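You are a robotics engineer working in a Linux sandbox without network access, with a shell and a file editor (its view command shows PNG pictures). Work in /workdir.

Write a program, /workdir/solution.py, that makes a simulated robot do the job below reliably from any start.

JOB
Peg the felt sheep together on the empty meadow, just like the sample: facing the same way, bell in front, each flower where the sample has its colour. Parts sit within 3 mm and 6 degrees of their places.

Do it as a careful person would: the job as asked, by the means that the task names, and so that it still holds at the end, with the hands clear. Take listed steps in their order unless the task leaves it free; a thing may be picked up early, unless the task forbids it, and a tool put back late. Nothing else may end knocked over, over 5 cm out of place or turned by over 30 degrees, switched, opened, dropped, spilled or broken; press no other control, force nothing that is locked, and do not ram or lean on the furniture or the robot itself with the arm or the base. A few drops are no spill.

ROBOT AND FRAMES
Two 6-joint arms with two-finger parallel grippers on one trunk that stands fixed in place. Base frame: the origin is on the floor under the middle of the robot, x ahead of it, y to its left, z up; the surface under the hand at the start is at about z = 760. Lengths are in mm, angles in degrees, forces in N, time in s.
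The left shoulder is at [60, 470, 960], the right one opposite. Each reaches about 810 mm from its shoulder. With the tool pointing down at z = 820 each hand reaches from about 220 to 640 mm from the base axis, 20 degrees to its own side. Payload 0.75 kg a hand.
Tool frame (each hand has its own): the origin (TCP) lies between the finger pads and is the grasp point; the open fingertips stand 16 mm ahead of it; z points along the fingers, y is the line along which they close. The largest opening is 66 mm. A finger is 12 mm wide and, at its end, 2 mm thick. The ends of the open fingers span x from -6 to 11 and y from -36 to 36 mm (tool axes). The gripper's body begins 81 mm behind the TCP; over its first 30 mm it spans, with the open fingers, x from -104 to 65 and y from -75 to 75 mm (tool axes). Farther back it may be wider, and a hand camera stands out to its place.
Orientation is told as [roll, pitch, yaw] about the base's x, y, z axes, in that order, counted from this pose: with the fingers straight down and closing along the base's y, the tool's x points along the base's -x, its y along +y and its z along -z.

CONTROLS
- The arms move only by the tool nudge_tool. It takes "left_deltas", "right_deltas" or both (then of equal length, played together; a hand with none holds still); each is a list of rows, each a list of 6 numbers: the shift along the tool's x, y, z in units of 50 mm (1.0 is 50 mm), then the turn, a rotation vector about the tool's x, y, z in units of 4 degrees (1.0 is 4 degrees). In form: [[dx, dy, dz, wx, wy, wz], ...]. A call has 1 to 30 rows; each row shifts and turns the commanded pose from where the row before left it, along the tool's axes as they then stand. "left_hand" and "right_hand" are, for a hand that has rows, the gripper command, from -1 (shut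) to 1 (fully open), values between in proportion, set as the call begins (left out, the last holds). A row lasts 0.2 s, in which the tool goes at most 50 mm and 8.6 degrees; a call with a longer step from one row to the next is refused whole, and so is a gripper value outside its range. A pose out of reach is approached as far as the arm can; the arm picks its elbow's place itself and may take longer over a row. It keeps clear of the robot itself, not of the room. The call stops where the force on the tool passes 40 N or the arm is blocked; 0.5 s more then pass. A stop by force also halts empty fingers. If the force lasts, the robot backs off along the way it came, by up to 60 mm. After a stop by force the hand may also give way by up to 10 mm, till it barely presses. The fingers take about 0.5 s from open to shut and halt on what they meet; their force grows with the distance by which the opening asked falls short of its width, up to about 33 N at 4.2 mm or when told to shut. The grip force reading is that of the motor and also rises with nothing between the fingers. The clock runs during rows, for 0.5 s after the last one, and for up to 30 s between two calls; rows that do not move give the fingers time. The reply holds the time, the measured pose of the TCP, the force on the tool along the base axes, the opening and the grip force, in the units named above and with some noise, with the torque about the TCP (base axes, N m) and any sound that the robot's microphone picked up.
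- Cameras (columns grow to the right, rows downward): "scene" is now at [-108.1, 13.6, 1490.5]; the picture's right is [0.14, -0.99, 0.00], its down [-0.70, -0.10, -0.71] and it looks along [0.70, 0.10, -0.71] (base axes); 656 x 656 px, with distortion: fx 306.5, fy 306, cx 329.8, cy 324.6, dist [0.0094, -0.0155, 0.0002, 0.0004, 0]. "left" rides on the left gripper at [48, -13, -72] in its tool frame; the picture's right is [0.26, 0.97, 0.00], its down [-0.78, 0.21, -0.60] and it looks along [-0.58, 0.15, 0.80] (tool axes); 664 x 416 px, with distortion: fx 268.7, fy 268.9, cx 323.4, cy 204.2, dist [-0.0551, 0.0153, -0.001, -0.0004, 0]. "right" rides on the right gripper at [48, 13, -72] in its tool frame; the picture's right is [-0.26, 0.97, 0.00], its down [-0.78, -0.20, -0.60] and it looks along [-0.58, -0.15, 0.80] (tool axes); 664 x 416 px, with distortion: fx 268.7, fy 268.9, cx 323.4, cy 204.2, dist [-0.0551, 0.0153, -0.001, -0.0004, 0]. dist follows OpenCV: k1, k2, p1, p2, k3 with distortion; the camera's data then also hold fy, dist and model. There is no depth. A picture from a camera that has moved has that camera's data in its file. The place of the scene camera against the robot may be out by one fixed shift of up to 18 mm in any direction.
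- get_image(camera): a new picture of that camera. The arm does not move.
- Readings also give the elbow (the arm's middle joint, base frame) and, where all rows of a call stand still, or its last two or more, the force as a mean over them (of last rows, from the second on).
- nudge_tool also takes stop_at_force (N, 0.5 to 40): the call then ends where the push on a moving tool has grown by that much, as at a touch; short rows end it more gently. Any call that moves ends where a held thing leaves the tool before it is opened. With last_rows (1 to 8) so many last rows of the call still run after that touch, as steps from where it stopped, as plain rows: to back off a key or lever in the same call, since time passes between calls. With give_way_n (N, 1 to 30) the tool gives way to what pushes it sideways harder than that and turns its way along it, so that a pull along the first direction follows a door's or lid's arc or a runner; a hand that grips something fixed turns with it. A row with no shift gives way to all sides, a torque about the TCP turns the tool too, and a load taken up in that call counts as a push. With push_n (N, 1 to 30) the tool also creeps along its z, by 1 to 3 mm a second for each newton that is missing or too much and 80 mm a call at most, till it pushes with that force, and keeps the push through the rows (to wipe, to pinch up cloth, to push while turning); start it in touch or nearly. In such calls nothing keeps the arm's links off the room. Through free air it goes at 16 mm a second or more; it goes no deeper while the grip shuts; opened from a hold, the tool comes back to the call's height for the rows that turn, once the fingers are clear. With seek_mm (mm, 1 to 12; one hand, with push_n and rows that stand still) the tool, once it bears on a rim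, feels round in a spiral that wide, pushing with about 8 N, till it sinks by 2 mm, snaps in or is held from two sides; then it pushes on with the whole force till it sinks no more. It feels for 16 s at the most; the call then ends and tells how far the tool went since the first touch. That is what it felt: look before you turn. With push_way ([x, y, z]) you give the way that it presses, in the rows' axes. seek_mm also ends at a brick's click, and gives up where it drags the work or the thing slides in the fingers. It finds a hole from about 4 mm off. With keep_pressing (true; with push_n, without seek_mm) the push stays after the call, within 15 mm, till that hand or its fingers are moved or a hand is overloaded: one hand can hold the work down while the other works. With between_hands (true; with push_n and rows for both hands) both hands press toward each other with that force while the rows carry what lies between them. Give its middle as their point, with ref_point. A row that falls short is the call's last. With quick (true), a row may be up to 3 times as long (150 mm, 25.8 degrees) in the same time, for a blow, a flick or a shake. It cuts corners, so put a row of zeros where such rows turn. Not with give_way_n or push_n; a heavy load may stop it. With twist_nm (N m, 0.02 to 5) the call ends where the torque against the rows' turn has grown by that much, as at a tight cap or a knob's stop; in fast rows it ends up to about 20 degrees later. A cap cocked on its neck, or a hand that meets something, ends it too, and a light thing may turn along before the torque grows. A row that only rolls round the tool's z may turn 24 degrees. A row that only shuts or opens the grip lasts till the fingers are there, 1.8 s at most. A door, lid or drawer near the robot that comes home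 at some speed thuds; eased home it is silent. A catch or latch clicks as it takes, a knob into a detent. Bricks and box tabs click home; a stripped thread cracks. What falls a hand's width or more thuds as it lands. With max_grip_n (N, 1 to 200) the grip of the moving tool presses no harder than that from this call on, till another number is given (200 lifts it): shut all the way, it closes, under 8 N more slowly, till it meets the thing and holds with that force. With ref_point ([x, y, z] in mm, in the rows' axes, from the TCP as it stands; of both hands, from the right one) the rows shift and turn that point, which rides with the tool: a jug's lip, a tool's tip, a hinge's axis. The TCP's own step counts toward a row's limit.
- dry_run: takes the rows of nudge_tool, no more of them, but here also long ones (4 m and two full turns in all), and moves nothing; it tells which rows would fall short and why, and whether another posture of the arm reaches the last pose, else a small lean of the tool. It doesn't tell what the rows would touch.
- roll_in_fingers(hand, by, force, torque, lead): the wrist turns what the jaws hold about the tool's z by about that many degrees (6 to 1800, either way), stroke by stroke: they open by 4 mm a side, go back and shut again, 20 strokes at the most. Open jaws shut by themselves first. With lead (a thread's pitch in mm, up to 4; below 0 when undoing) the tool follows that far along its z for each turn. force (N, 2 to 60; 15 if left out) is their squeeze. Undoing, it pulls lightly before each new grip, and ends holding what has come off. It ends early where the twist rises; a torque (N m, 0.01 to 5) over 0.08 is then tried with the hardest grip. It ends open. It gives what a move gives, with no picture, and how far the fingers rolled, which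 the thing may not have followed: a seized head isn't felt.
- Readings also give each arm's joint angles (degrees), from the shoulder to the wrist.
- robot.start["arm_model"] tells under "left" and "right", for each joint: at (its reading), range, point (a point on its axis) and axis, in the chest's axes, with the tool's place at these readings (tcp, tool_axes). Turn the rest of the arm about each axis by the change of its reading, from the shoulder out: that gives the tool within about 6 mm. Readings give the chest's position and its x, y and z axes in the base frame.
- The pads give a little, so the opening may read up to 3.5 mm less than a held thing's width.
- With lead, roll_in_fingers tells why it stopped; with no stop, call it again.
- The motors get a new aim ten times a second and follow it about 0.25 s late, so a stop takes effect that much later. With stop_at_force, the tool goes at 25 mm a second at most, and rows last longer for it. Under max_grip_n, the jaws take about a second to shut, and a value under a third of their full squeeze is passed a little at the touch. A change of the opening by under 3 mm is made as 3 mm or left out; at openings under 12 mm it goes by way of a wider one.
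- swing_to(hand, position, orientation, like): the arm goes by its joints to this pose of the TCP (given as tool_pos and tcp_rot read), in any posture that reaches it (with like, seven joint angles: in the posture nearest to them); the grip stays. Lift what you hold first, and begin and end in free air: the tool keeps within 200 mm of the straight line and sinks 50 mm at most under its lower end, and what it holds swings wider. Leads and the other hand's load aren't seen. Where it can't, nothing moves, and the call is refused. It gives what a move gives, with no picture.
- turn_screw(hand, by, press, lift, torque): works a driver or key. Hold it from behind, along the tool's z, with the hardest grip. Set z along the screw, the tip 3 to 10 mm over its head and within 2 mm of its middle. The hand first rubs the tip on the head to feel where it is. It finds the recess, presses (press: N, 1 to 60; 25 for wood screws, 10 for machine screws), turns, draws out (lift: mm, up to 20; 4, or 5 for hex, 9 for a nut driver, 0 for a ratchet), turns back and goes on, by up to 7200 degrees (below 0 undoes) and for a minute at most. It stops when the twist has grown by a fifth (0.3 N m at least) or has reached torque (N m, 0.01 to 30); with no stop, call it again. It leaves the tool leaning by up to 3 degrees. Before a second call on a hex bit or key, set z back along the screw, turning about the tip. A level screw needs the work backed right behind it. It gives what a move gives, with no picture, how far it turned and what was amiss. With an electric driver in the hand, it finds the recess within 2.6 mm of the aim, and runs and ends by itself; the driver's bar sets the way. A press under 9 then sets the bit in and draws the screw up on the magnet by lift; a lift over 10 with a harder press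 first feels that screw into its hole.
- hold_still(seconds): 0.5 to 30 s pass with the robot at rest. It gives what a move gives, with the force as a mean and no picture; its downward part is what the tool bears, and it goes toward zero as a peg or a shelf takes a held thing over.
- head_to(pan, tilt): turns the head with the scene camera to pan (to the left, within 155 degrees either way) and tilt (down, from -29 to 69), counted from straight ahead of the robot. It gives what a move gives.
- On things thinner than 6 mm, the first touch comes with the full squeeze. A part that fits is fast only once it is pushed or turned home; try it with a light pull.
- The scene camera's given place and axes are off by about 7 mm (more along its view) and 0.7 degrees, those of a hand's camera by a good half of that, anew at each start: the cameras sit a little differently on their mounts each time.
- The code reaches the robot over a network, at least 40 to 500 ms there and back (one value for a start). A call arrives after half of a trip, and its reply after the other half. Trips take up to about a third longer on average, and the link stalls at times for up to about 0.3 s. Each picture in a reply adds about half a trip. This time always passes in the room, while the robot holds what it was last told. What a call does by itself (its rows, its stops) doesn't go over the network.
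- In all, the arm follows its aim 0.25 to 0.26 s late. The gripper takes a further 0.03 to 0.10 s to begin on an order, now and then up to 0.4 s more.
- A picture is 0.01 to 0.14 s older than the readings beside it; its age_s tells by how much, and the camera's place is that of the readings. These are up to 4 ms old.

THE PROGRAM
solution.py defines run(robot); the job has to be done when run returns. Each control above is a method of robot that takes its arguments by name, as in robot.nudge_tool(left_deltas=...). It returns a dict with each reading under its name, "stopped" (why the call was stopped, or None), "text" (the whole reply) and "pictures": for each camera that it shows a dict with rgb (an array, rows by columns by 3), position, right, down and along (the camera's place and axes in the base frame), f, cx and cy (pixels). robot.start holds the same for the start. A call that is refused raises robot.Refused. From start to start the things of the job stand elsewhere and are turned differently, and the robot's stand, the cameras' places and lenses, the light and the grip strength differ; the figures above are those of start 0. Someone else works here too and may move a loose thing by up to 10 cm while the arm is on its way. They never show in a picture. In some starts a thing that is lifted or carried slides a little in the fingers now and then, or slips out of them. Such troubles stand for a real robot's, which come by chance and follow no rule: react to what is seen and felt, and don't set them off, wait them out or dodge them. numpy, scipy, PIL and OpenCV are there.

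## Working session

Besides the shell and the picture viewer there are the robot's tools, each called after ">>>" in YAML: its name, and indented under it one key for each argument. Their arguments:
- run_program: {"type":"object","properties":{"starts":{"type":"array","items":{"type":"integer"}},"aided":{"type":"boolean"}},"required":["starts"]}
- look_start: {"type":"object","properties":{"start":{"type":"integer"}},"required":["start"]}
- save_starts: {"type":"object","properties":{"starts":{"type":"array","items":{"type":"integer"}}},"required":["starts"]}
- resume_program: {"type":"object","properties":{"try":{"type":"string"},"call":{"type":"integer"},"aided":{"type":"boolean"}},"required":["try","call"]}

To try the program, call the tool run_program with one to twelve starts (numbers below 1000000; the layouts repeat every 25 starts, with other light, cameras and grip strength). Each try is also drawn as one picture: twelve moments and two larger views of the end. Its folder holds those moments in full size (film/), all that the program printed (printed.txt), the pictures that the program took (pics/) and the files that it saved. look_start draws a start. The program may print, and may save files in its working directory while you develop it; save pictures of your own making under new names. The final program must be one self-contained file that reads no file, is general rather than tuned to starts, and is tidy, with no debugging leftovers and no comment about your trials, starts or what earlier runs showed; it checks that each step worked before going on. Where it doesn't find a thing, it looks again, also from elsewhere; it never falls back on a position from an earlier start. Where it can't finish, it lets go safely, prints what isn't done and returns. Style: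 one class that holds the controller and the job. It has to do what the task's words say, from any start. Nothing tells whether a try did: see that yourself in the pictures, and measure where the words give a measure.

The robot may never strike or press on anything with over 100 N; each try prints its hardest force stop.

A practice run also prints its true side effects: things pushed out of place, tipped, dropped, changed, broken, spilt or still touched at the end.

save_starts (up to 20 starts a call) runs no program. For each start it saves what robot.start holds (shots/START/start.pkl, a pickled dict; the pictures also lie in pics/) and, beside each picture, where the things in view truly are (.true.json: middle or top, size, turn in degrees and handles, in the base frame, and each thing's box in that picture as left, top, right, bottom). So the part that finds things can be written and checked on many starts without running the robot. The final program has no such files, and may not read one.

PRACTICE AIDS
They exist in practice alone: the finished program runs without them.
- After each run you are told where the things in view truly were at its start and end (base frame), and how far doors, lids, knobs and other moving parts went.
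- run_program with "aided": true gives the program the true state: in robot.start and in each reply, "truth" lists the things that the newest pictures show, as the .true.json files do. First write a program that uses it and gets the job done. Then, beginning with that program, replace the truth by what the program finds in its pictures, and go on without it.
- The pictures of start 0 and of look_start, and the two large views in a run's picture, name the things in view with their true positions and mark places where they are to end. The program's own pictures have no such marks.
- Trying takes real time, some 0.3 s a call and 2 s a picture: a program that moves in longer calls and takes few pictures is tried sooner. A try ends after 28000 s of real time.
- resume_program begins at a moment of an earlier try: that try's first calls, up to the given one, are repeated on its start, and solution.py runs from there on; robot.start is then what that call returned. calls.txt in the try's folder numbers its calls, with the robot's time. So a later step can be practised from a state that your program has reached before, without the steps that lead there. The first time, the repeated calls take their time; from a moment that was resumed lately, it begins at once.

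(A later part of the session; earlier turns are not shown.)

```bash
cd /workdir && ls runs/034_start127 | head -20; cat runs/034_start127/notes.txt | cut -c1-220 | awk '/SEAT ear/{f=1} f' | head -150; cat dev/far.py
```

```text
calls.txt
extra.pkl
film
film.png
log.pkl
notes.txt
pics
printed.txt
solution.py
states.pkl
[t1482 c623] SEAT ear 12 try 1
  detours 450 best 7.8 in 29s
[t1482 c623]  pick ear right lean 30/14 w 15.6 cost 8.2 rest [296. -55. 762.]
  spot r 0.55 m 0.75 n 79 [ 1.5  0.2  1.9 -1.6  2.8  1.9]
  spot r 0.55 m 0.74 n 96 [-0.8 -0.3  0.8 -0.   0.1 -0.2]
   edge [-0.   0.3  1.3] dz -4.9 F [1.0, 1.5, -1.0]
[t1528 c631]   grip 14.8 8.1 F [0.0, -1.5, 0.0] q [ 66.  39.  87. -12.  48. -17.]
  hold [-1.4  0.3 -0.2  0.9 -0.4  0.2] 14.8
  onward 7.9 (array([ 312.,  -45.,  763.,  -19.,   43., -171.]), False)
   edge [0.6 0.6 3.3] dz -4.0 F [-0.2, -1.5, -0.1]
  again ear r 0.62 upset False tilt 32 [ 0.1  0.   0.4  1.1 -0.9  0.2] true [([355.0, -94.0, 764.0], 136.0, 31), ([316.0, -60.0, 764.0], -173.0, 31)]
[t1569 c645] SEAT ear 12 try 2
[t1569 c645]  pick ear left lean 60/31 w 15.6 cost 5.3  [312. -45. 763.]
  spot r 0.48 m 0.78 n 65 [-0.8 -0.9  1.5 -1.   2.  -1.7]
  spot r 0.53 m 0.81 n 77 [-0.   1.2  1.1 -0.2  0.5  0.1]
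   edge [ 1.  -0.8  0.4] dz -4.9 F [0.7, -1.8, -0.6]
[t1600 c656]   grip 14.8 7.3 F [0.0, -0.1, 0.4] q [ 55.  48.  76.  43.  41. -51.]
  hold [-0.3  0.1  1.  -4.4  1.9 -0.4] 14.8
  onward 4.9 False
[t1624 c665]   meas w 0.85 m 0.76 n 113 seat [-0.1  1.2  3.   0.7 -0.2 -0.3] hand [-0.8 -0.   1.6  1.4 -2.8  0.4] rel [ 1.6  3.4  4.6  3.5 -0.9 -1.1]
[t1635 c670]   meas w 0.86 m 0.72 n 156 seat [ 0.3 -0.2 -0.5 -0.  -0.2 -0.3] hand [ 0.3  0.2  0.7 -1.2  3.8 -0.2] rel [ 1.3 -1.4  6.3 -4.4  0.4  1.2] apart 53
   edge [1.  0.4 2.1] dz 0.0 F [1.5, -1.4, -0.7]
[t1646 c674]   grip 14.3 19.3 F [0.6, -0.7, -0.3] q [ 39.  59.  40.  42.  24. -40.]
   PRESS ear [1. 5.] [ 1.3 -0.8  0.1] F [2.7, -2.6, 0.5] sag [-0.3 -1.6 -0.4  0.5 -0.5 -0.6]
[t1649 c677]   meas w 0.82 m 0.61 n 88 seat [ 0.1  0.   0.7  0.3  0.2 -0.3] hand [-0.4 -0.1  0.   0.3  0.9  0.1] rel [-0.4  1.3 -0.1 -0.5 -1.6  0.9]
   SINK [1. 5. 9.] [ 1.1 -0.8 -0.1] False
[t1654 c679]   grip 14.6 10.8 F [3.2, -2.0, -1.3] q [ 39.  60.  39.  41.  25. -38.]
[t1663 c684]   meas w 0.84 m 0.74 n 124 seat [-0.5  0.2 -0.2 -0.5 -0.   0.1] hand [ 0.2  0.2 -0.4  3.8 -3.5 -1.3] rel [-0.2  1.2  4.2  3.1 -2.9 -2.7] apart 66
   edge [0.9 0.1 3.1] dz 0.0 F [3.5, -1.6, 0.7]
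[t1674 c688]   grip 14.3 18.9 F [3.8, -1.6, -0.3] q [ 40.  59.  39.  27.  24. -26.]
   PRESS ear [2.2 5. ] [ 0.7 -1.3 -3.5] F [0.0, -0.3, 3.5] sag [-0.2 -1.5 -0.2  0.7 -0.9 -0.7]
[t1677 c691]   meas w 0.85 m 0.72 n 61 seat [ 2.2  0.6  0.9  0.4 -0.3  0.5] hand [  1.5   0.2   0.   -3.2 -11.8   1. ] rel [ 2.   2.9 -7.6 12.   0.6  2.9]
   SINK [2.2 5.  9. ] [ 0.3 -3.5 -7.6] True
TROUBLE the ear part is not seen where it should be @ advance put_down insert confirm measure
TROUBLE the ear part is not seen where it should be @ advance put_down insert confirm measure
TROUBLE the ear part is not seen where it should be @ advance put_down insert confirm measure
TROUBLE the ear part does not sit well @ <module> advance put_down insert confirm
the ear part does not sit well; looking again
[t1703 c705] LETGO {'left': (65.9, False), 'right': (65.5, False)}
[t1853 c743]  INSPECT ear 0.51 False [362. -84. 763.]
  again ear r 0.57 upset False tilt 31 [ 1.7  0.   0.2  0.6  0.2 -1.2] true [([355.0, -94.0, 764.0], 136.0, 31), ([627.0, -98.0, 767.0], -11.0, 81)]
[t1890 c746]  INSPECT ear 0.34 False [ 869. -116.  763.]
  again ear r 0.34 upset True tilt 178 [ -5.   -5.2  17.1 145.  -43.1 -21.6] true [([355.0, -94.0, 764.0], 136.0, 31), ([627.0, -98.0, 767.0], -11.0, 81)]
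[t1897 c748] STOCK ############... [('ear', np.float64(0.34))] missing []
  sway 1.4 [-0.6 -0.9  0.4  0.6  0.1 -0.6] true [([582.0, -57.0, 846.0], -140.0, 0)] [([580.0, -42.0, 770.0], -141.0, 0)]
[t1897 c748] SEAT ear 12 try 3
  detours 450 best 8.9 in 37s
[t1897 c748]  pick ear right lean 30/8 w 15.6 cost 9.6 rest [363. -84. 763.]
  spot r 0.73 m 0.98 n 90 [-1.   0.3  0.8  0.5  1.6  0.2]
  spot r 0.58 m 0.97 n 112 [-0.2 -0.1  0.   0.4  0.3 -0.1]
   edge [1.2 0.9 1.2] dz -4.9 F [0.2, -0.4, 0.2]
[t1943 c757]   grip 14.8 8.3 F [1.6, 0.9, -0.1] q [48. 39. 88. 14. 52. -3.]
  hold [-0.6  0.2 -0.   0.3 -0.4  0.2] 14.8
  onward 8.9 (array([325., -49., 763., -26., -32., 142.]), False)
   edge [0.6 1.7 3.3] dz -4.0 F [-0.5, 0.4, 3.4]
  again ear r 0.71 upset False tilt 31 [ 0.1  1.  -0.  13.1 18.5  0.5] true [([320.0, -59.0, 764.0], 145.0, 31), ([627.0, -98.0, 767.0], -11.0, 81)]
[t1966 c768] SEAT ear 12 try 4
[t1966 c768]  pick ear left lean 60/33 w 15.6 cost 6.2  [325. -48. 762.]
  spot r 0.60 m 0.89 n 89 [ 0.8 -0.3  2.  -0.6 -0.8 -0.3]
  spot r 0.63 m 0.82 n 113 [ 0.8 -0.7  1.4 -0.1 -0.1 -0.4]
   edge [ 0.5 -0.   0.6] dz -4.9 F [0.9, -1.2, -0.7]
[t2000 c779]   grip 15.3 7.5 F [2.1, -2.8, 0.6] q [ 52.  63.  45.  36.  75. 101.]
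  hold [ -0.3  -0.3  -1.4 -12.6  -2.9  -3.8] 15.3
  onward 5.5 False
[t2041 c790]   meas w 0.88 m 0.87 n 143 seat [-0.9 -0.4 -3.  -0.2  0.3 -1.1] hand [-0.4  0.   0.8 -1.7  2.5 -2. ] rel [ 0.9  0.9 10.   2.2 -2.1  0.1]
[t2054 c796]   meas w 0.88 m 0.82 n 178 seat [ 0.3  0.  -0.6 -0.   0.  -0.1] hand [-0.3 -0.2  0.9  0.7 -0.1  1.4] rel [-0.8  1.4  6.7  0.1  1.7 -0.1] apart 49
   edge [-0.2 -0.2 -0.7] dz 0.0 F [3.0, -2.4, -0.1]
[t2060 c798]   grip 14.6 17.3 F [2.4, -3.6, 0.0] q [  45.   58.   42.  -22.   20. -164.]
   PRESS ear [1. 5.] [-0.6  0.2 -8.4] F [3.9, -4.1, -0.6] sag [-0.3 -1.7  0.4 -0.3 -1.   0.2]
[t2063 c801]   meas w 0.88 m 0.73 n 110 seat [-0.7  0.1 -0.6  0.1 -0.3  0.7] hand [-0.1 -0.2  0.5  1.5  1.4 -0.2] rel [-0.3  0.6 -8.4  0.3  1.7  0.4]
   SINK [1. 5. 9.] [ 0.7 -0.4 -8.4] True
[t2073 c807]   meas w 0.89 m 0.86 n 102 seat [ 0.3 -0.2  0.9  0.1  0.   0. ] rel [-0.3  0.4 -1.  -5.7  0.5  0.5]
  DONE ear [2.3 5.8] m 0.86
[t2073 c807] SEAT ear 13 try 1
TROUBLE no ear part is in reach @ _run_module_as_main _run_code <module> advance
no ear part is in reach; looking again
[t2073 c807] LETGO {'left': (65.9, False), 'right': (65.7, False)}
[t2228 c847]  INSPECT ear 0.33 True [805.  80. 780.]
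  again ear r 0.37 upset True tilt 177 [ 12.4  16.4   0.1  -8.9   4.8 -89.9] true [([615.0, -58.0, 895.0], -140.0, 8), ([627.0, -98.0, 767.0], -11.0, 81)]
[t2272 c852] STOCK #############.. [('ear', np.float64(0.37))] missing []
  sway 1.5 [-0.2 -1.4  0.1 -0.   0.3 -0.2] true [([582.0, -57.0, 846.0], -140.0, 0)] [([580.0, -42.0, 770.0], -141.0, 0)]
[t2272 c852] SEAT ear 13 try 5
TROUBLE no ear part is in reach @ _run_module_as_main _run_code <module> advance
no ear part is in reach; looking again
[t2272 c852] LETGO {'left': (65.9, False), 'right': (65.7, False)}
[t2416 c890]  INSPECT ear 0.32 True [805.  81. 780.]
  again ear r 0.36 upset True tilt 82 [  6.5  24.7   4.4 -83.7  56.9  59.5] true [([615.0, -58.0, 895.0], -140.0, 8), ([627.0, -98.0, 767.0], -11.0, 81)]
[t2459 c895] STOCK #############.. [('tuft', np.float64(0.47)), ('ear', np.float64(0.36))] missing []
  sway 1.6 [-0.1 -1.5  0.1 -0.2  0.4 -0.1] true [([582.0, -57.0, 846.0], -140.0, 0)] [([580.0, -42.0, 770.0], -141.0, 0)]
[t2459 c895] SEAT ear 13 try 9
TROUBLE no ear part is in reach @ _run_module_as_main _run_code <module> advance
no ear part is in reach; looking again
[t2459 c895] LETGO {'left': (65.9, False), 'right': (65.7, False)}
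[t2611 c934]  INSPECT ear 0.33 True [ 855. -142.  778.]
  again ear r 0.32 upset True tilt 79 [-12.5 -20.4   5.4 112.3 -39.1 -46.8] true [([615.0, -58.0, 895.0], -140.0, 8), ([627.0, -98.0, 767.0], -11.0, 81)]
[t2646 c936] STOCK #############.. [('tuft', np.float64(0.5)), ('ear', np.float64(0.32))] missing []
  sway 1.6 [-0.3 -1.5 -0.1 -0.4  0.4  0.1] true [([582.0, -57.0, 846.0], -140.0, 0)] [([580.0, -42.0, 770.0], -141.0, 0)]
[t2646 c936] SEAT ear 13 try 13
TROUBLE no ear part is in reach @ _run_module_as_main _run_code <module> advance
no ear part is in reach; looking again
[t2646 c936] LETGO {'left': (65.9, False), 'right': (65.7, False)}
[t2963 c1012]  INSPECT ear 0.36 True [802.  84. 780.]
  again ear r 0.35 upset True tilt 82 [  9.9  20.9   4.5 -78.2  62.7  36.2] true [([615.0, -58.0, 895.0], -140.0, 8), ([627.0, -98.0, 767.0], -11.0, 81)]
[t3014 c1017] STOCK #############.. [('ear', np.float64(0.35))] missing []
  sway 1.6 [-0.1 -1.4 -0.  -0.2  0.3 -0.3] true [([582.0, -57.0, 846.0], -140.0, 0)] [([580.0, -42.0, 770.0], -141.0, 0)]
[t3014 c1017] SEAT tuft 14 try 1
[t3014 c1017]  pick tuft right lean 45/45 w 19.4 cost 5.1  [556.  66. 760.]
  spot r 0.52 m 0.89 n 69 [ 1.6 -0.9  0.3 -0.5 -0.6  0.2]
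  again tuft r 0.52 upset False tilt 2 [ 0.2  0.   0.  -0.2 -1.2  2.6] true [([557.0, -78.0, 856.0], 164.0, 0), ([557.0, 69.0, 774.0], 34.0, 0)]
  spot r 0.46 m 0.91 n 80 [ 1.7  1.6 -0.2  0.1  0.3  0.1]
   edge [-0.9  0.2 -1.7] dz -3.0 F [-1.6, -1.4, 0.1]
[t3043 c1026]   grip 18.6 7.1 F [0.1, 0.1, 0.2] q [ 50.  66.  43. -17.  24.  23.]
  hold [ 0.1 -0.1  0.   0.9 -1.4 -1.1] 18.6
  onward 2.8 False
[t3069 c1035]   meas w 0.81 m 0.91 n 116 seat [-0.6  1.3  0.2  0.4  0.1 -0.8] hand [ 0.2  0.1 -2.1 -0.8  4.9  1.2] rel [  1.6   1.6  15.2  -7.1  -1.5 165. ]
[t3084 c1041]   meas w 0.80 m 0.81 n 132 seat [ 0.6  1.  -1.  -0.3  0.1 -0.1] hand [ 0.7  0.2  0.1  1.  -5.  -0.5] rel [ -0.5   1.6   5.2   7.2   1.6 164.1] apart 65
   edge [0.1 0.6 3.2] dz 0.0 F [0.7, 0.9, -0.4]
[t3096 c1046]   grip 18.2 18.6 F [-2.9, -2.2, 0.2] q [ 35.  50.  46.  20.  43. -26.]
   PRESS tuft [1. 5.] [-0.1 -1.3 -8.9] F [-1.9, -1.0, -0.8] sag [-0.4 -2.   1.4  0.4 -1.6 -0.3]
[t3099 c1049]   meas w 0.77 m 0.75 n 62 seat [ 0.3 -0.5  0.3  0.8 -0.7  0.1] hand [ 0.2 -0.  -0.1  0.1 -0.1 -0.1] rel [  0.9   0.6  -9.3  -3.1  -1.3 164.6]
   SINK [ 1.   5.  11.8] [-0.3 -0.8 -9.4] True
[t3109 c1055]   meas w 0.79 m 0.93 n 63 seat [-0.8 -0.3 -0.  -0.8  0.7  0.4] rel [  0.9   0.2   0.1  -0.4   0.7 165.1]
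  DONE tuft [0.5 0.6] m 0.93
[t3109 c1055] LETGO {'left': (65.9, False), 'right': (65.9, False)}
[t3260 c1093]  INSPECT ear 0.33 True [804.  81. 779.]
  again ear r 0.35 upset True tilt 83 [  7.5  23.5   5.1 -76.1  73.7  69.3] true [([615.0, -58.0, 895.0], -140.0, 8), ([627.0, -98.0, 767.0], -11.0, 81)]
[t3305 c1098] STOCK #############.# [('ear', np.float64(0.35))] missing []
  sway 1.3 [-0.1 -1.3  0.1  0.2  0.4 -0. ] true [([582.0, -57.0, 846.0], -140.0, 0)] [([580.0, -42.0, 770.0], -141.0, 0)]
[t3305 c1098] LETGO {'left': (65.9, False), 'right': (65.9, False)}
not done: ear
END 3316.3 4570.1650376319885
exec(open('/workdir/dev/lib.py').read())
exec(open('/workdir/dev/logger.py').read())
import time
run,call,idx=sys.argv[1],int(sys.argv[2]),int(sys.argv[3])
S=dict(pickle.load(open(f'/workdir/runs/{run}/states.pkl','rb')))
b=loads(S[call]);seat=b.seats[idx]
parts=[p for p in b.loose if p.kind==seat.kind]
for p in parts: print(untwist(p.pose).round(),np.round(tilt_of(p.pose)),p.upset,b.pick_costs(p).min())
t=time.time()
on=b.onward_costs(seat,b.things);w=b.choose_way(seat,parts,on);print(w.cost,time.time()-t)
```

```bash
cd /workdir && cat runs/034_start126/notes.txt | cut -c1-200 | awk '/SEAT yellow/{f=1} f' | head -40; cat dev/trace.py | head -150
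```

```text
[t170 c43] SEAT yellow 0 try 1
[t170 c43]  pick yellow left lean 10/10 w 22.0 cost 1.4  [342.  -8. 763.]
  spot r 0.72 m 0.99 n 65 [ 1.1 -1.2  2.7 -0.5 -1.   1.7]
  spot r 0.77 m 0.97 n 89 [-1.5  0.1  1.8  0.5 -0.3  0.4]
   edge [-0.8  0.  -0.6] dz -3.0 F [-1.3, 1.3, 0.1]
[t207 c54]   grip 15.6 7.9 F [-0.1, 0.7, 0.5] q [ 63.  45.  69. -11.  59.  51.]
  hold [-0.4 -0.5  1.1 -2.6 -0.1 -0.6] 12.9
  detours 72 best 4.9 in 3s
  onward 5.0 (array([405.,  47., 764.,   0.,   0.,  -4.]), True)
[t232 c63]   meas w 0.78 m 0.87 n 125 seat [ 2.1 -1.1  0.9 -0.1  0.4 -0.3] hand [-1.7  0.3  3.   0.6  1.2  0.4] rel [ 0.3  0.2  7.8 -0.1  0.9 59.8]
[t248 c69]   meas w 0.80 m 0.82 n 158 seat [ 0.1 -0.1 -0.4  0.  -0.1  0.2] hand [ 0.2 -0.2 -0.   1.5  0.2 -0.1] rel [ 0.2 -1.   7.1 -1.1  1.  59.5] apart 79
   edge [0.  1.3 0. ] dz 0.0 F [-2.2, 2.4, -0.3]
   PRESS yellow [1. 5.] [ 2.9 -2.7  1.5] F [0.8, 0.0, 2.7] sag [-0.1 -1.6 -0.1 -0.3 -0.4  0.3]
[t254 c73]   meas w 0.78 m 0.67 n 109 seat [-0.2  0.1  0.5  0.1  0.2 -0. ] hand [-0.   0.2 -0.1 -1.6 -0.3  0.1] rel [ 3.5 -1.3  1.1 -0.3 -0.5 59.5]
   SINK [ 1.  5. 10.] [ 3.4 -1.6  1.1] False
[t271 c80]   meas w 0.81 m 0.84 n 156 seat [ 0.1 -0.2 -0.4 -0.2 -0.1  0. ] hand [-0.2  0.1  0.5 -0.1  0.9 -0.5] rel [ 0.2 -1.1  7.2  0.4  0.8 60.3] apart 80
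   edge [ 0.4 -0.4 -0.8] dz 0.0 F [0.7, -1.3, 0.0]
   PRESS yellow [2.2 5. ] [-0.2  1.4 -5.7] F [-0.6, 0.4, -0.7] sag [-0.1 -1.5 -0.3 -0.3 -0.2  0.4]
[t278 c84]   meas w 0.75 m 0.91 n 104 seat [-1.4  1.6  0.3  0.3 -0.1 -0.2] hand [-0.2  0.1  0.2  1.8  2.9  1.4] rel [-0.4 -1.  -6.1  1.2  4.5 58.8]
   PRESS yellow [ 1.2 10. ] [-0.3 -0.8 -9. ] F [-1.1, -0.3, -0.6] sag [-0.1 -1.5 -0.3 -0.3 -0.2  0.4]
[t282 c87]   meas w 0.77 m 0.91 n 92 seat [ 0.8 -1.1  0.4 -0.1 -0.2 -0.1] hand [ 0.   0.1 -0.1  0.7  2.8  1.5] rel [-1.3  0.9 -9.2  2.5  3.9 58.8]
   SINK [ 2.2  5.  10. ] [-1.2  1.  -9.2] True
[t291 c93]   meas w 0.83 m 0.94 n 121 seat [-0.8  0.4  0.9  0.2  0.3  0. ] rel [ 0.  -1.   1.3 -3.   1.7 59.3]
  DONE yellow [1.2 3.3] m 0.94
[t291 c93] SEAT yellow 0 try 2
[t291 c93]  pick yellow left lean 10/11 w 22.0 cost 1.4  [406.  46. 765.]
  spot r 0.77 m 0.98 n 66 [ 0.7 -0.1  2.  -0.1 -0.7 -0.8]
  spot r 0.72 m 0.95 n 89 [-0.8  0.1  0.8  0.4  0.1  0.1]
   edge [-0.5  0.1  0.1] dz -3.0 F [-0.5, 0.9, 0.2]
[t316 c103]   grip 15.3 7.3 F [0.7, -1.0, 0.2] q [53. 42. 74. -8. 55. 54.]
  hold [ 0.2 -0.7  1.1 -1.7  0.5 -0.2] 12.6
  detours 72 best 4.9 in 6s
  onward 5.0 (array([ 406.,   47.,  764.,    0.,    0., -109.]), True)
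[t348 c112]   meas w 0.70 m 0.94 n 120 seat [ 0.  -1.6  0.9 -0.3  0.4 -0.4] hand [-1.3  0.4  2.6  0.9  1.4  0.1] rel [-1.4 -0.1  7.1  0.5  2.  60. ]
[t369 c119]   meas w 0.68 m 0.94 n 172 seat [-0.3 -0.2  0.5  0.1  0.3  0.2] hand [-0.   0.2  0.6  0.7  1.  -0.3] rel [-1.1 -0.9  5.9  0.2  1.2 60. ] apart 106
   edge [-0.6  0.3  1.5] dz 0.0 F [-1.4, 2.2, -0.5]
   PRESS yellow [1. 5.] [-1.1  0.6 -7.9] F [-0.9, 1.1, -0.6] sag [-0.1 -1.3 -0.6 -0.  -0.1  0.1]
[t376 c123]   meas w 0.59 m 0.95 n 98 seat [ 0.4  0.3 -0.2 -0.  -0.5 -0.3] hand [-0.1  0.2 -0.  -0.  -1.3 -1.8] rel [ 1.1 -1.4 -7.7 -1.6  0.4 62.5]
   SINK [ 1.  5. 10.] [-1.7 -0.6 -7.7] True
[t386 c129]   meas w 0.73 m 0.96 n 112 seat [-0.1 -0.  -0.  -0.2 -0.1  0.3] rel [ 1.1 -0.7 -0.4 -0.5 -0.3 59.6]
import time,traceback
NOTES=open('notes.txt','w')
def say(*a): print(*a,file=NOTES,flush=True)
def lean(P): return angle_between(P[:3,2],np.array(DOWN))
def hook(name,after=None,before=None):
    old=getattr(SheepBuilder,name)
    def new(b,*a,**k):
        if before: before(b,*a)
        r=old(b,*a,**k)
        if after: after(b,r,*a)
        return r
    setattr(SheepBuilder,name,new)
def _look(b,v,hand): v.index=sum(t.startswith('pic') for t,_ in b.robot.log)-1;b.lastview=v
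hook('look',_look)
def T_(b): return f"[t{b.robot.last['t']:.0f} c{len(b.robot.log)}]"
def keep(b):
    r=b.robot;b.robot=None;lv=b.__dict__.pop('lastview',None);s=dumps(b);b.robot=r;b.lastview=lv
    r.states.append((len(r.log),s))
def _adv(b,seat): keep(b);b.robot.save();say(T_(b),'SEAT',seat.kind,b.seats.index(seat),'try',seat.tries)
hook('advance',before=_adv)
hook('pick',before=lambda b,w:say(T_(b),' pick',w.part.kind,w.hand,f'lean {lean(w.pose):.0f}/{lean(w.part.pose@w.pose):.0f} w {w.width:.1f} cost {w.cost:.1f}','rest' if w.detours else '',w.part.pose[:3,3].round()),after=lambda b,r,w:r or say('  moved'))
_rec=recognise
def recognise(views,shape,poses,scene,*a,**k):
    r=_rec(views,shape,poses,scene,*a,**k);recognise.last=r;return r
_spot=SheepBuilder.spot
def spot(b,view,part,*a):
    p=part.pose
    r=_spot(b,view,part,*a)
    f=recognise.last
    if f.rating: say(f'  spot r {f.rating:.2f} m {f.match:.2f} n {f.count}',difference(f.pose,p).round(1));snap(b.robot,'spot '+part.kind,[view],[f],b.scene_round(p[:3,3],part),(p@part.pivot)[:3,3])
    return r
SheepBuilder.spot=spot
def _fa0(b,view,part): b.fa=part.pose
def _fa(b,r,view,part): say(f'  again {part.kind} r {part.rating:.2f} upset {part.upset} tilt {angle_between(part.pose[:3,2],np.array(UP)):.0f}',difference(part.pose,b.fa).round(1),'true',truth_of(b,part.kind));snap(b.robot,'again '+part.kind,[view],[part],b.scene_round(part.pose[:3,3],part),(part.pose@part.pivot)[:3,3])
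hook('find_again',_fa,_fa0)
hook('inspect',before=lambda b,p:say(T_(b),' INSPECT',p.kind,round(p.rating,2),p.upset,p.pose[:3,3].round()))
def _grip(b,r,hand,opening):
    if opening==0: say(T_(b),'  grip',b.arms[hand].opening,b.robot.last[hand+'_grip_force'],'F',b.robot.last[hand+'_force'],'q',b.arms[hand].joints.round())
    elif abs(b.arms[hand].opening-min(opening,66))>2: say('  open',opening,b.arms[hand].opening)
hook('grip',_grip)
def _hold0(b,hand,views,*a): b.h0=b.arms[hand].holds.in_hand
def _hold(b,r,hand,views,*a):
    if len(views)>1: return
    p=b.arms[hand].holds;say('  hold',untwist(inv(p.pivot)@inv(b.h0)@p.in_hand@p.pivot).round(1),b.arms[hand].opening);snap(b.robot,'hold '+p.kind,[b.lastview],[p],[],(p.pose@p.pivot)[:3,3])
hook('check_hold',_hold,_hold0)
hook('held_way',lambda b,w,*a:say(f'  onward {w.cost:.1f}',hasattr(w,'land') and (untwist(w.rest.pose).round(),bool(w.rest.seat))))
def _meas0(b,hand,seat,part,*a): b.m0=(seat_pose(seat),getattr(part,'in_hand',None));b.cur=(seat,part)
def truth_of(b,kind): return [(t['centre'],t['yaw'],t['tilt']) for t in (b.robot.truth or []) if kind in t['name']]
def _meas(b,r,hand,seat,part,*a):
    views=fit0.views
    held=b.arms[hand].holds;rel=untwist(inv(seat_pose(seat)@shift(*seat.tip)@shift(z=seat.depth*bool(held)))@part.pose@shift(*seat.tip))
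    say(T_(b),f'  meas w {fit0.whole:.2f} m {part.match:.2f} n {part.count} seat',difference(seat_pose(seat),b.m0[0]).round(1),*(['hand',untwist(inv(part.pivot)@inv(b.m0[1])@part.in_hand@part.pivot).round(1)] if held else []),'rel',rel.round(1),*([f'apart {angle_between(*[v.pose[:3,3]-mouth(seat) for v in views[1:]]):.0f}'] if len(views)>2 else []))
    snap(b.robot,('meas ' if held else 'left ')+part.kind,views,[seat.base.part,part]+[t for t in b.group_of(seat) if t is not seat.base.part and t is not part],[],mouth(seat,8))
hook('measure',_meas,_meas0)
def _edge(b,r,hand,point,targets,*a):
    say('   edge',(carry(b.tool_at(hand),point)-targets[-1]).round(1),'dz',round(targets[-1][2]-targets[0][2],1),'F',b.robot.last[hand+'_force'])
hook('edge',_edge)
hook('press',lambda b,r,hand,seat,*a:say('   PRESS',seat.kind,np.round(a,1),b.tip_offset(hand,seat).round(1),'F',b.robot.last[hand+'_force'],'sag',b.arms[hand].sag.round(1)))
hook('insert',lambda b,r,hand,seat,sym:say('  DONE',seat.kind,np.round(seat_error(seat,b.cur[1].pose),1),f'm {b.cur[1].match:.2f}'))
hook('viewpoint',lambda b,r,*a:r is None and say('  NOVIEW'))
hook('sink',lambda b,r,h,s,*a:say('   SINK',np.round(a,1),b.tip_offset(h,s).round(1),r))
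def _d0(b,*a): b.t0=time.time()
hook('detours',lambda b,r,*a:say(f'  detours {len(r.rests)} best {r.values.min(initial=99):.1f} in {time.time()-b.t0:.0f}s'),_d0)
_fit0=fit
def fit(views,things,others=(),searches=(8,4,2.5,2),rig=None,focus=None):
    _fit0(views,things,others,searches,rig,focus)
    if searches==(14,8,4): fit0.whole=things[0].match;fit0.views=views
fit0=Record(whole=0,views=[])
hook('let_go',before=lambda b:say(T_(b),'LETGO',{h:(a.opening,bool(a.holds)) for h,a in b.arms.items()}))
def _stock(b,views,*a):
    say(T_(b),'STOCK',''.join('#' if s.part else '.' for s in b.seats),[(p.kind,round(getattr(p,'rating',0),2)) for p in b.loose if getattr(p,'rating',0)<.5],'missing',[k for k in KINDS if b.wanted(k)>0]);b.robot.save()
hook('take_stock',_stock)
_ti=Trouble.__init__
def _tinit(s,*a): _ti(s,*a);say('TROUBLE',*a,'@',' '.join(f.name for f in traceback.extract_stack()[-14:-1] if f.name not in ('new','run','work','build','attempt')))
Trouble.__init__=_tinit
class Quit(BaseException): pass
LIMIT=20
def _att(b,*a):
    if sum(s.tries for s in b.seats)-sum(bool(s.part) for s in b.seats)>LIMIT+4: raise Quit
hook('attempt',before=_att)
_run=run;_print=print
def run(robot):
    global print
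    R=Logged(robot);t0=time.time()
    import sys
    def print(*a,**k):
        if k: return _print(*a,**k)
        if sys.exc_info()[0] not in (None,Trouble): _print(traceback.format_exc(),file=NOTES)
        _print(*a,file=NOTES,flush=True)
    try: _run(R)
    except Quit: say('QUIT')
    except Exception: say(traceback.format_exc())
    finally: say('END',R.last['t'],time.time()-t0);R.save()
hook('sway',lambda b,r,v,seat:say(f'  sway {r:.1f}',untwist(inv(seat_pose(seat))@seat.part.pose).round(1),'true',truth_of(b,'body'),truth_of(b,'meadow')))
hook('straighten',lambda b,r,seat:say(T_(b),' STRAIGHTENED'),lambda b,seat:say(T_(b),' STRAIGHTEN'))
```

```bash
cd /workdir && cat dev/logger.py | head -80; cat dev/lib.py | head -60; grep -n "def strain" -A22 src/e_motion.py; grep -n "^SLANTS" -A4 src/*.py; grep -n "def room_cost" -A32 src/*.py; grep -n "def hop_cost" -A6 src/*.py
```

```text
import pickle
np.set_printoptions(precision=2,suppress=True,linewidth=180)
def plain(t): return dict(pose=t.pose.copy(),floor=t.floor,shape=t.shape,kind=getattr(t,'kind',''))
def snap(R,tag,views,things,others,point): R.extra.append((tag,[dict(pose=v.pose.copy(),fingers=[plain(f) for f in v.fingers],index=v.index) for v in views],[plain(t) for t in things],[plain(t) for t in others],np.array(point)))
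class Logged:
    def __init__(s,robot): s.r=robot; s.start=robot.start; s.Refused=robot.Refused; s.log=[]; s.tag=''; s.last=robot.start; s.extra=[]; s.states=[]; s.truth=robot.start.get('truth')
    def __getattr__(s,name):
        def call(**kw):
            r=getattr(s.r,name)(**kw)
            if r.get('truth'): s.truth=r['truth']
            if name=='get_image': s.log.append(('pic '+s.tag,dict(r,pictures={h:{k:v for k,v in p.items() if k!='rgb'} for h,p in r['pictures'].items()})))
            else:
                s.last=r; s.log.append((name,dict(r,args=kw)))
                if r.get('stopped'): print('   STOPPED',len(s.log),r['stopped'])
            return r
        return call
    def save(s): pickle.dump(s.log,open('log.pkl','wb')); pickle.dump(s.extra,open('extra.pkl','wb')); pickle.dump(s.states,open('states.pkl','wb'))
CAL5={'left':([-0.52,0,0.31,2.16,0.58,0.39],[-10.99,0.04,4.29,0.34,0.32,-0.08],[48.5,-13,-72.2,-31.2,-24,72.4]),
      'right':([-1.81,-0.08,0.4,3.2,2.85,0.94],[-3.38,5.59,-8.75,-0.09,-0.24,0.1],[48.5,12.8,-72.8,-25.7,-33.4,100.8])}
def cal5(b):
    for h,(q,m,n) in CAL5.items(): b.arms[h].offsets=np.array(q); b.arms[h].mount=shift(*m[:3])@twist(n)@twist([0,0,0]+m[3:])
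import io
class Pick(pickle.Pickler):
    def persistent_id(s,o): return o.__name__ if o is Thing or o is SheepBuilder else None
class Unpick(pickle.Unpickler):
    def persistent_load(s,name): return globals()[name]
def dumps(o): f=io.BytesIO();Pick(f).dump(o);return f.getvalue()
def loads(s): return Unpick(io.BytesIO(s)).load()
import sys,pickle,glob,json,time
import numpy as np,cv2
from PIL import Image
np.set_printoptions(precision=2,suppress=True,linewidth=180)
_src=''.join(open(_f).read() for _f in sorted(glob.glob('/workdir/src/*.py')))
open('/tmp/all_src.py','w').write(_src); exec(compile(_src,'/tmp/all_src.py','exec'))
sys.path.insert(0,'/workdir/dev')
from mont import sheet
def load(run): return pickle.load(open(f'/workdir/runs/{run}/log.pkl','rb'))
class Lazy(dict):
    def __init__(s,p,f): super().__init__(p);s.f=f
    def __missing__(s,k): return np.array(Image.open(s.f))[...,:3]
def shots(run):
    """(tag, camera, picture, last reading)"""
    out=[];last=None;L=load(run)
    F=sorted(glob.glob(f'/workdir/runs/{run}/pics/*.png'),key=lambda f:int(f.split('/')[-1].split('_')[0]));F=F[3:] if F[2].split('/')[-1][:3]==F[0].split('/')[-1][:3] else F
    for t,r in L:
        if t.startswith('pic'):
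            (h,p),=r['pictures'].items(); out.append((t[4:],h,Lazy(p,F[len(out)]),last))
        elif 'left_tool_pos' in r: last=r
    return out
def draw(view,things,others=(),zoom=4,size=None,centre=None,label='',search=2.5,flip=True):
    lines=[outline(view,t,list(things)+list(others)+list(getattr(view,'fingers',()))) for t in things]
    allp=np.concatenate([l.pixels for l in lines]+[np.zeros((0,2))])
    if not len(allp): allp=np.array([view.size/2])
    c=(allp.min(0)+allp.max(0))/2 if centre is None else np.array(centre)
    if size is None: size=np.ptp(allp,axis=0)+30
    size=np.broadcast_to(size,2)
    o=c-size/2
    M=np.array([[zoom,0,-o[0]*zoom],[0,zoom,-o[1]*zoom]])
    im=cv2.warpAffine(np.clip(view.rgb,0,255),M,tuple(int(x) for x in size*zoom),flags=cv2.INTER_CUBIC)
    im=(255*(np.clip(im,0,255)/255)**0.75).astype(np.uint8)
    for l in lines:
        if not len(l.pixels): continue
        off,w=find_edges(view,l,search)
        for p,n,d,k in zip(l.pixels,l.normals,off,w):
            a=((p-o)*zoom*8).astype(int);b=((p+n*d-o)*zoom*8).astype(int)
            if k>0.2: cv2.line(im,tuple(a),tuple(b),(255,255,0),1,cv2.LINE_AA,3)
            cv2.circle(im,tuple(a),8,(0,255,255) if k>0.2 else (255,0,0),-1,cv2.LINE_AA,3)
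    if flip: im=im[::-1,::-1].copy()
    cv2.putText(im,label,(3,14),0,0.45,(255,255,255),3);cv2.putText(im,label,(3,14),0,0.45,(0,0,160),1)
    return im
def flat_pts(view,px):
    return cv2.undistortPointsIter(np.asarray(px,float).reshape(-1,1,2),view.lens,view.dist,None,None,(3,20,1e-6)).reshape(-1,2)
def hull_dist(local,pts):
    p=local[:,:2]/local[:,2:]
    r=p[cv2.convexHull((p*1000).astype(np.float32),returnPoints=False)[:,0]]
    s=np.roll(r,-1,0)-r; n=s[:,::-1]*[1,-1]/norm(s)[:,None]
    return (pts@n.T-np.sum(r*n,1)).max(1)
class Light:
    """stand-in for piece() that skips the hull planes"""
    def __enter__(s):
        g=globals(); s.old=g['piece']; g['piece']=lambda points,*a,**k:Record(points=np.array(points,float),centre=0)
    def __exit__(s,*a): globals()['piece']=s.old
def shape_fit(build,par,sig,views,searches=(6,3,2),verbose=True):
    """build(dict)->list over views of (camera pose,[things],[others]); par: dict name->value(s); sig: dict name->sigma"""
    names=list(sig); sizes=[np.size(par[k]) for k in names]
    x0=np.concatenate([np.ravel(par[k]) for k in names]).astype(float); s0=np.concatenate([np.broadcast_to(np.ravel(sig[k]),n) for k,n in zip(names,sizes)]).astype(float)
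    def unpack(x):
        d=dict(par);i=0
74:    def strain(self, hand, poses, slack=0.0):
75-        """Grows as the arm nears a limit, a singular posture or the robot's base; infinite where it cannot go."""
76-        joints = self.joints_for(hand, poses)
77-        low, high = self.arms[hand].range.T
78-        room = np.minimum(joints - np.maximum(low + 6, [-99, -99, 24, -125, 12, -999]),
79-                          np.minimum(high - [6, 0.9, 6, 6, 6, 6], [99, 99, 150, 125, 999, 999]) - joints)
80-        room = np.concatenate([room, base_gap(poses)[..., None]], -1)
81-        with np.errstate(invalid="ignore"):
82-            return np.where(np.all(room > -slack * np.array([1, 0.15, 3, 1, 0.5, 1, 1]), -1),
83-                            np.sum(ramp(room, np.array([20, 6, 20, 20, 20, 20, 15]), 0) ** 2, -1), np.inf)
84-
85-    def limbs(self, hand, joints=None):
86-        """The gripper and the forearm as things."""
87-        arm = self.arms[hand]
88-        joints = arm.joints if joints is None else joints
89-        return [place(gripper(round(arm.opening * 2) / 2), self.tool_at(hand, joints)),
90-                place(FOREARM, forward(arm, joints + arm.offsets)[1])]
91-
92-    def obstacles(self):
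93-        """Points on everything that stands on the table."""
94-        return np.concatenate([np.zeros((0, 3))] + [cloud(thing) for thing in self.things])
95-
96-    def other_arm(self, hand, rises=(0,)):
src/e_motion.py:20:SLANTS = np.array([twist((0, 0, 0, *angles))
src/e_motion.py-21-                   for angles in sorted(itertools.product(range(-4, 5, 2), repeat=3), key=norm)])
src/e_motion.py-22-SUNK, MOST_TURN, MOST_EAR_PITCH = 2.2, 30.0, 6.0
src/e_motion.py-23-FIRM_GRIP = 20.0
src/e_motion.py-24-MOST_TRIES, MOST_STRAIGHTENINGS = 14, 3
src/b_shapes.py:446:def room_cost(land, poses, widths, play, spare=0.0):
src/b_shapes.py-447-    """What it costs that things are near the gripper as it holds these widths and opens by the play.
src/b_shapes.py-448-
src/b_shapes.py-449-    It may stay higher by up to the spare; how much higher it has to stay is given too."""
src/b_shapes.py-450-    opened = np.minimum(widths + play, FULL_OPEN)
src/b_shapes.py-451-    points = np.concatenate([finger_points(poses, widths - 2), finger_points(poses, opened),
src/b_shapes.py-452-                             finger_points(withdrawn(poses, 14), opened)], -2)
src/b_shapes.py-453-    fingers, body = headroom(land, points)[..., :4], headroom(land, carry(poses, BODY_POINTS))[..., 3:]
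src/b_shapes.py-454-    short = -np.minimum(np.minimum(fingers[..., 0], body[..., 0]), np.minimum(points[..., 2].min(-1) - TABLE - 0.4, 0))
src/b_shapes.py-455-    near = -np.concatenate([fingers[..., 1:], body[..., 1:]], -1) - short[..., None]
src/b_shapes.py-456-    cost = np.clip(near / np.diff(MARGINS), 0, 1) @ [0.8, 0.5, 0.2, 1.0, 0.4] + 2.5 * short / max(spare, 1)
src/b_shapes.py-457-    return np.where(short <= spare, cost, np.inf), short
src/b_shapes.py-458-
src/b_shapes.py-459-
src/b_shapes.py-460-def hop_cost(seat):
src/b_shapes.py-461-    """What it costs to put a part down on its way; the more, the more often that has been done for this seat."""
src/b_shapes.py-462-    return HOP + max(seat.tries - 2, 0)
src/b_shapes.py-463-
src/b_shapes.py-464-
src/b_shapes.py-465-def best_way(part, costs, detours=None):
src/b_shapes.py-466-    """The hand and the grasp that cost least."""
src/b_shapes.py-467-    hand, k = np.unravel_index(np.argmin(costs), costs.shape)
src/b_shapes.py-468-    grasps = GRASPS[part.kind]
src/b_shapes.py-469-    return Record(part=part, hand=HANDS[hand], pose=grasps.pose[k], point=grasps.point[k], width=grasps.width[k],
src/b_shapes.py-470-                  cost=costs[hand, k], detours=detours)
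src/b_shapes.py:460:def hop_cost(seat):
src/b_shapes.py-461-    """What it costs to put a part down on its way; the more, the more often that has been done for this seat."""
src/b_shapes.py-462-    return HOP + max(seat.tries - 2, 0)
src/b_shapes.py-463-
src/b_shapes.py-464-
src/b_shapes.py-465-def best_way(part, costs, detours=None):
src/b_shapes.py-466-    """The hand and the grasp that cost least."""
```

```bash
cd /workdir && sed -n 1,75p src/e_motion.py; grep -n "SEAT\|onward\|hold \| pick " runs/034_start126/notes.txt | head -70 | cut -c1-140
```

```text
# ---------------------------------------------------------------- the robot and its job

GRIP_FRAME = shift(3.1, 0.0, -0.7)
CAMERA_MOUNT = {"left": twist([45.4, -13, -71.5, -31.15, -23.97, 72.42]),
                "right": twist([45.4, 13, -71.5, -25.68, -33.37, 100.78])}
JOINT_SAG = np.array([0.0, -0.8, -0.45, 0.0, 0.0, 0.0])
JOINT_FRICTION = np.array([0.27, 0.8, 0.4, 0.12, 0.12, 0.15])
OFFSET_DOUBT = np.array([2.0, 0.7, 0.7, 2.5, 2.5, 2.5])
SURVEY_HEIGHT = 940.0
STANCES = [(0, 5, 0, 330, 140), (0, 35, 0, 260, 0), (40, 22, 30, 280, 0), (-40, 22, -30, 280, 0),
           (0, 15, 70, 310, 60), (0, 15, -70, 310, 60)]
CERTAIN, SURE, LIKELY, FAINT = 0.52, 0.43, 0.31, 0.2
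CLEAR_MATCH = 0.68
RESTS_ON = {"body": ("leg",), "collar": ("body",), "head": ("collar", "body"), "ear": ("head",)}
MOST_LEAN, HOVER = 66.0, 35.0
OPEN_PLAY, RELEASE_PLAY = 11.0, 6.0
PICK_SPARE, REST_SPARE = 1.5, 5.0
PECKS = [(1.0, 5.0), (2.2, 5.0), (2.2, 7.0), (1.0, 6.0), (3.0, 6.0), (1.5, 8.0), (2.2, 6.0), (3.0, 8.0)]
SLANTS = np.array([twist((0, 0, 0, *angles))
                   for angles in sorted(itertools.product(range(-4, 5, 2), repeat=3), key=norm)])
SUNK, MOST_TURN, MOST_EAR_PITCH = 2.2, 30.0, 6.0
FIRM_GRIP = 20.0
MOST_TRIES, MOST_STRAIGHTENINGS = 14, 3
MOST_SWAY = 4.0
SWAY_DOUBTS = ((3, 3, 1.5, 0.3, 0.3, 2), (3, 3, 0.5, 0.3, 0.3, 8))
FINE_JOINTS = [1, 3, 4]
TRAVEL_HEIGHTS = (860.0, 900.0, 945.0, 990.0, 1040.0)
DODGES = np.array([[0, 0, 0, 0, 0, 0], [-8, -1, 0, 0, 0, 0], [0, -9, 16, 0, -7, 0], [-16, -7, 10, 0, -3, 0]], float)
CAMERA_TURNS = np.array([pointing(azimuth, lean, spin) for azimuth in range(0, 360, 15)
                         for lean in (2, 15, 28, 40, 52) for spin in (-80, -40, 0, 40, 80, 180)])


class Trouble(Exception):
    """A step did not work."""


class SheepBuilder:
    """The controller of the two arms and the job that they do."""

    def __init__(self, robot):
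        self.robot = robot
        self.arms = {hand: arm_geometry(robot.start, hand) for hand in HANDS}
        self.ground, self.rack = Thing(part=None), Thing(part=None)
        self.stages, self.seats, self.loose, self.fixtures = [], [], [], []
        self.table, self.failures, self.misses = [], [], []
        self.swayed, self.straightenings = False, 0
        self.last_spot = np.array([450.0, 0.0, TABLE])
        self.tints = {camera: tint_of(picture) for camera, picture in robot.start["pictures"].items()}
        self.note(robot.start)
        for hand, arm in self.arms.items():
            arm.offsets, arm.mount, arm.holds = np.zeros(6), CAMERA_MOUNT[hand], None
            arm.sag = JOINT_SAG.copy()
            arm.aim = shift(*forward(arm, arm.joints + arm.sag)[2][:3, 3]) @ pointing(0, 0)

    # ------------------------------------------------------------ the arms

    def note(self, reply):
        for hand, arm in self.arms.items():
            arm.joints = read_joints(arm, reply, hand)
            arm.opening = reply[hand + "_gripper_width"]
            if getattr(arm, "holds", None):
                arm.holds.pose = self.tool_at(hand) @ arm.holds.in_hand

    def tool_at(self, hand, joints=None):
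        """Where the point between the fingers truly is at these readings."""
        arm = self.arms[hand]
        return forward(arm, (arm.joints if joints is None else joints) + arm.offsets)[2] @ GRIP_FRAME

    def joints_for(self, hand, poses):
        arm = self.arms[hand]
        return inverse(arm, poses @ inv(GRIP_FRAME)) - arm.offsets

    def strain(self, hand, poses, slack=0.0):
        """Grows as the arm nears a limit, a singular posture or the robot's base; infinite where it cannot go."""
6:[t170 c43] SEAT yellow 0 try 1
7:[t170 c43]  pick yellow left lean 10/10 w 22.0 cost 1.4  [342.  -8. 763.]
12:  hold [-0.4 -0.5  1.1 -2.6 -0.1 -0.6] 12.9
14:  onward 5.0 (array([405.,  47., 764.,   0.,   0.,  -4.]), True)
30:[t291 c93] SEAT yellow 0 try 2
31:[t291 c93]  pick yellow left lean 10/11 w 22.0 cost 1.4  [406.  46. 765.]
36:  hold [ 0.2 -0.7  1.1 -1.7  0.5 -0.2] 12.6
38:  onward 5.0 (array([ 406.,   47.,  764.,    0.,    0., -109.]), True)
47:[t386 c129] SEAT yellow 0 try 3
48:[t386 c129]  pick yellow left lean 10/10 w 22.0 cost 1.4  [405.  45. 764.]
53:  hold [-1.2 -0.6  0.3 -2.9  0.  -0.5] 12.9
55:  onward 6.0 (array([ 406.,   45.,  764.,    0.,   -0., -109.]), True)
66:[t480 c168] SEAT yellow 0 try 4
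67:[t480 c168]  pick yellow left lean 10/10 w 22.0 cost 1.4  [406.  44. 765.]
72:  hold [ 0.4 -0.4  1.5 -1.4 -0.3 -0.8] 12.9
74:  onward 7.0 (array([405.,  45., 764.,   0.,  -0., 176.]), True)
83:[t566 c202] SEAT yellow 0 try 5
84:[t566 c202]  pick yellow left lean 10/9 w 22.0 cost 1.4  [405.  45. 765.]
89:  hold [-0.4 -0.7  1.2 -1.8  1.9 -0.3] 12.6
91:  onward 8.0 (array([ 405.,   45.,  764.,   -0.,   -0., -124.]), True)
100:[t656 c237] SEAT yellow 0 try 6
101:[t656 c237]  pick yellow left lean 10/9 w 22.0 cost 1.4  [405.  45. 766.]
106:  hold [-0.5 -0.2  1.  -2.1 -0.3 -1.5] 12.6
108:  onward 9.0 (array([ 405.,   45.,  764.,   -0.,   -0., -124.]), True)
119:[t744 c273] SEAT yellow 0 try 7
120:[t744 c273]  pick yellow left lean 10/9 w 22.0 cost 1.4  [405.  45. 766.]
125:  hold [-0.5 -0.6  1.3 -0.5 -0.9 -2.1] 12.6
127:  onward 10.0 (array([ 405.,   45.,  764.,    0.,    0., -124.]), True)
138:[t838 c309] SEAT yellow 0 try 8
139:[t838 c309]  pick yellow left lean 10/9 w 22.0 cost 1.4  [403.  44. 765.]
145:  hold [-0.8 -0.6  0.9 -2.1 -0.6 -0.6] 12.9
147:  onward 11.0 (array([ 403.,   45.,  764.,    0.,   -0., -124.]), True)
158:[t930 c346] SEAT yellow 0 try 9
159:[t930 c346]  pick yellow left lean 10/9 w 22.0 cost 1.4  [400.  44. 765.]
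164:  hold [-0.5 -0.6  1.1 -1.  -1.1 -0.5] 12.6
166:  onward 12.0 (array([ 401.,   45.,  764.,    0.,   -0., -124.]), True)
177:[t1024 c382] SEAT yellow 0 try 10
178:[t1024 c382]  pick yellow left lean 10/9 w 22.0 cost 1.4  [400.  43. 765.]
183:  hold [ 0.9 -0.4  1.4 -0.9 -2.2 -1.5] 12.9
185:  onward 12.9 (array([ 399.,   43.,  764.,   -0.,   -0., -123.]), True)
194:[t1110 c415] SEAT yellow 0 try 11
195:[t1110 c415]  pick yellow left lean 10/9 w 22.0 cost 1.4  [398.  44. 765.]
200:  hold [-0.6 -0.7  1.5 -1.7 -1.2 -0.5] 12.9
202:  onward 14.0 (array([ 398.,   44.,  764.,    0.,    0., -124.]), True)
211:[t1198 c450] SEAT yellow 0 try 12
212:[t1198 c450]  pick yellow left lean 10/9 w 22.0 cost 1.4  [399.  43. 765.]
217:  hold [-0.4 -0.6  1.3  1.1 -0.7 -0.5] 12.9
219:  onward 15.0 (array([ 398.,   44.,  764.,    0.,   -0., -124.]), True)
233:[t1317 c497] SEAT yellow 0 try 13
234:[t1317 c497]  pick yellow left lean 10/9 w 22.0 cost 1.4  [398.  43. 764.]
239:  hold [-0.5 -0.4  0.2 -1.3 -1.4 -0.4] 12.6
241:  onward 16.0 (array([ 399.,   44.,  764.,   -0.,    0., -124.]), True)
257:[t1442 c547] SEAT yellow 0 try 14
258:[t1442 c547]  pick yellow left lean 10/9 w 22.0 cost 1.4  [399.  42. 764.]
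263:  hold [-0.  -0.6  1.5 -1.7 -0.3  0. ] 12.6
265:  onward 17.0 (array([ 399.,   42.,  764.,    0.,   -0., -123.]), True)
274:[t1531 c582] SEAT leg 1 try 1
275:[t1531 c582]  pick leg right lean 40/38 w 11.0 cost 1.7  [424.  68. 765.]
280:  hold [-1.1 -0.  -0.5  0.2 -1.3 -1.1] 9.9
281:  onward 1.2 False
292:[t1617 c620] SEAT leg 2 try 1
293:[t1617 c620]  pick leg right lean 40/41 w 11.0 cost 2.2  [452.  39. 765.]
298:  hold [ 0.2 -0.1  0.3  0.6  0.6  0.2] 9.9
299:  onward 1.2 False
310:[t1706 c658] SEAT pink 3 try 1
311:[t1706 c658]  pick pink left lean 40/39 w 22.0 cost 1.4  [366.  17. 764.]
316:  hold [ 0.  -0.   0.7 -2.5 -2.6 -0.2] 12.6
317:  onward 1.0 False
333:[t1810 c708] SEAT leg 4 try 1
334:[t1810 c708]  pick leg right lean 35/37 w 11.0 cost 1.2  [482.  65. 765.]
```

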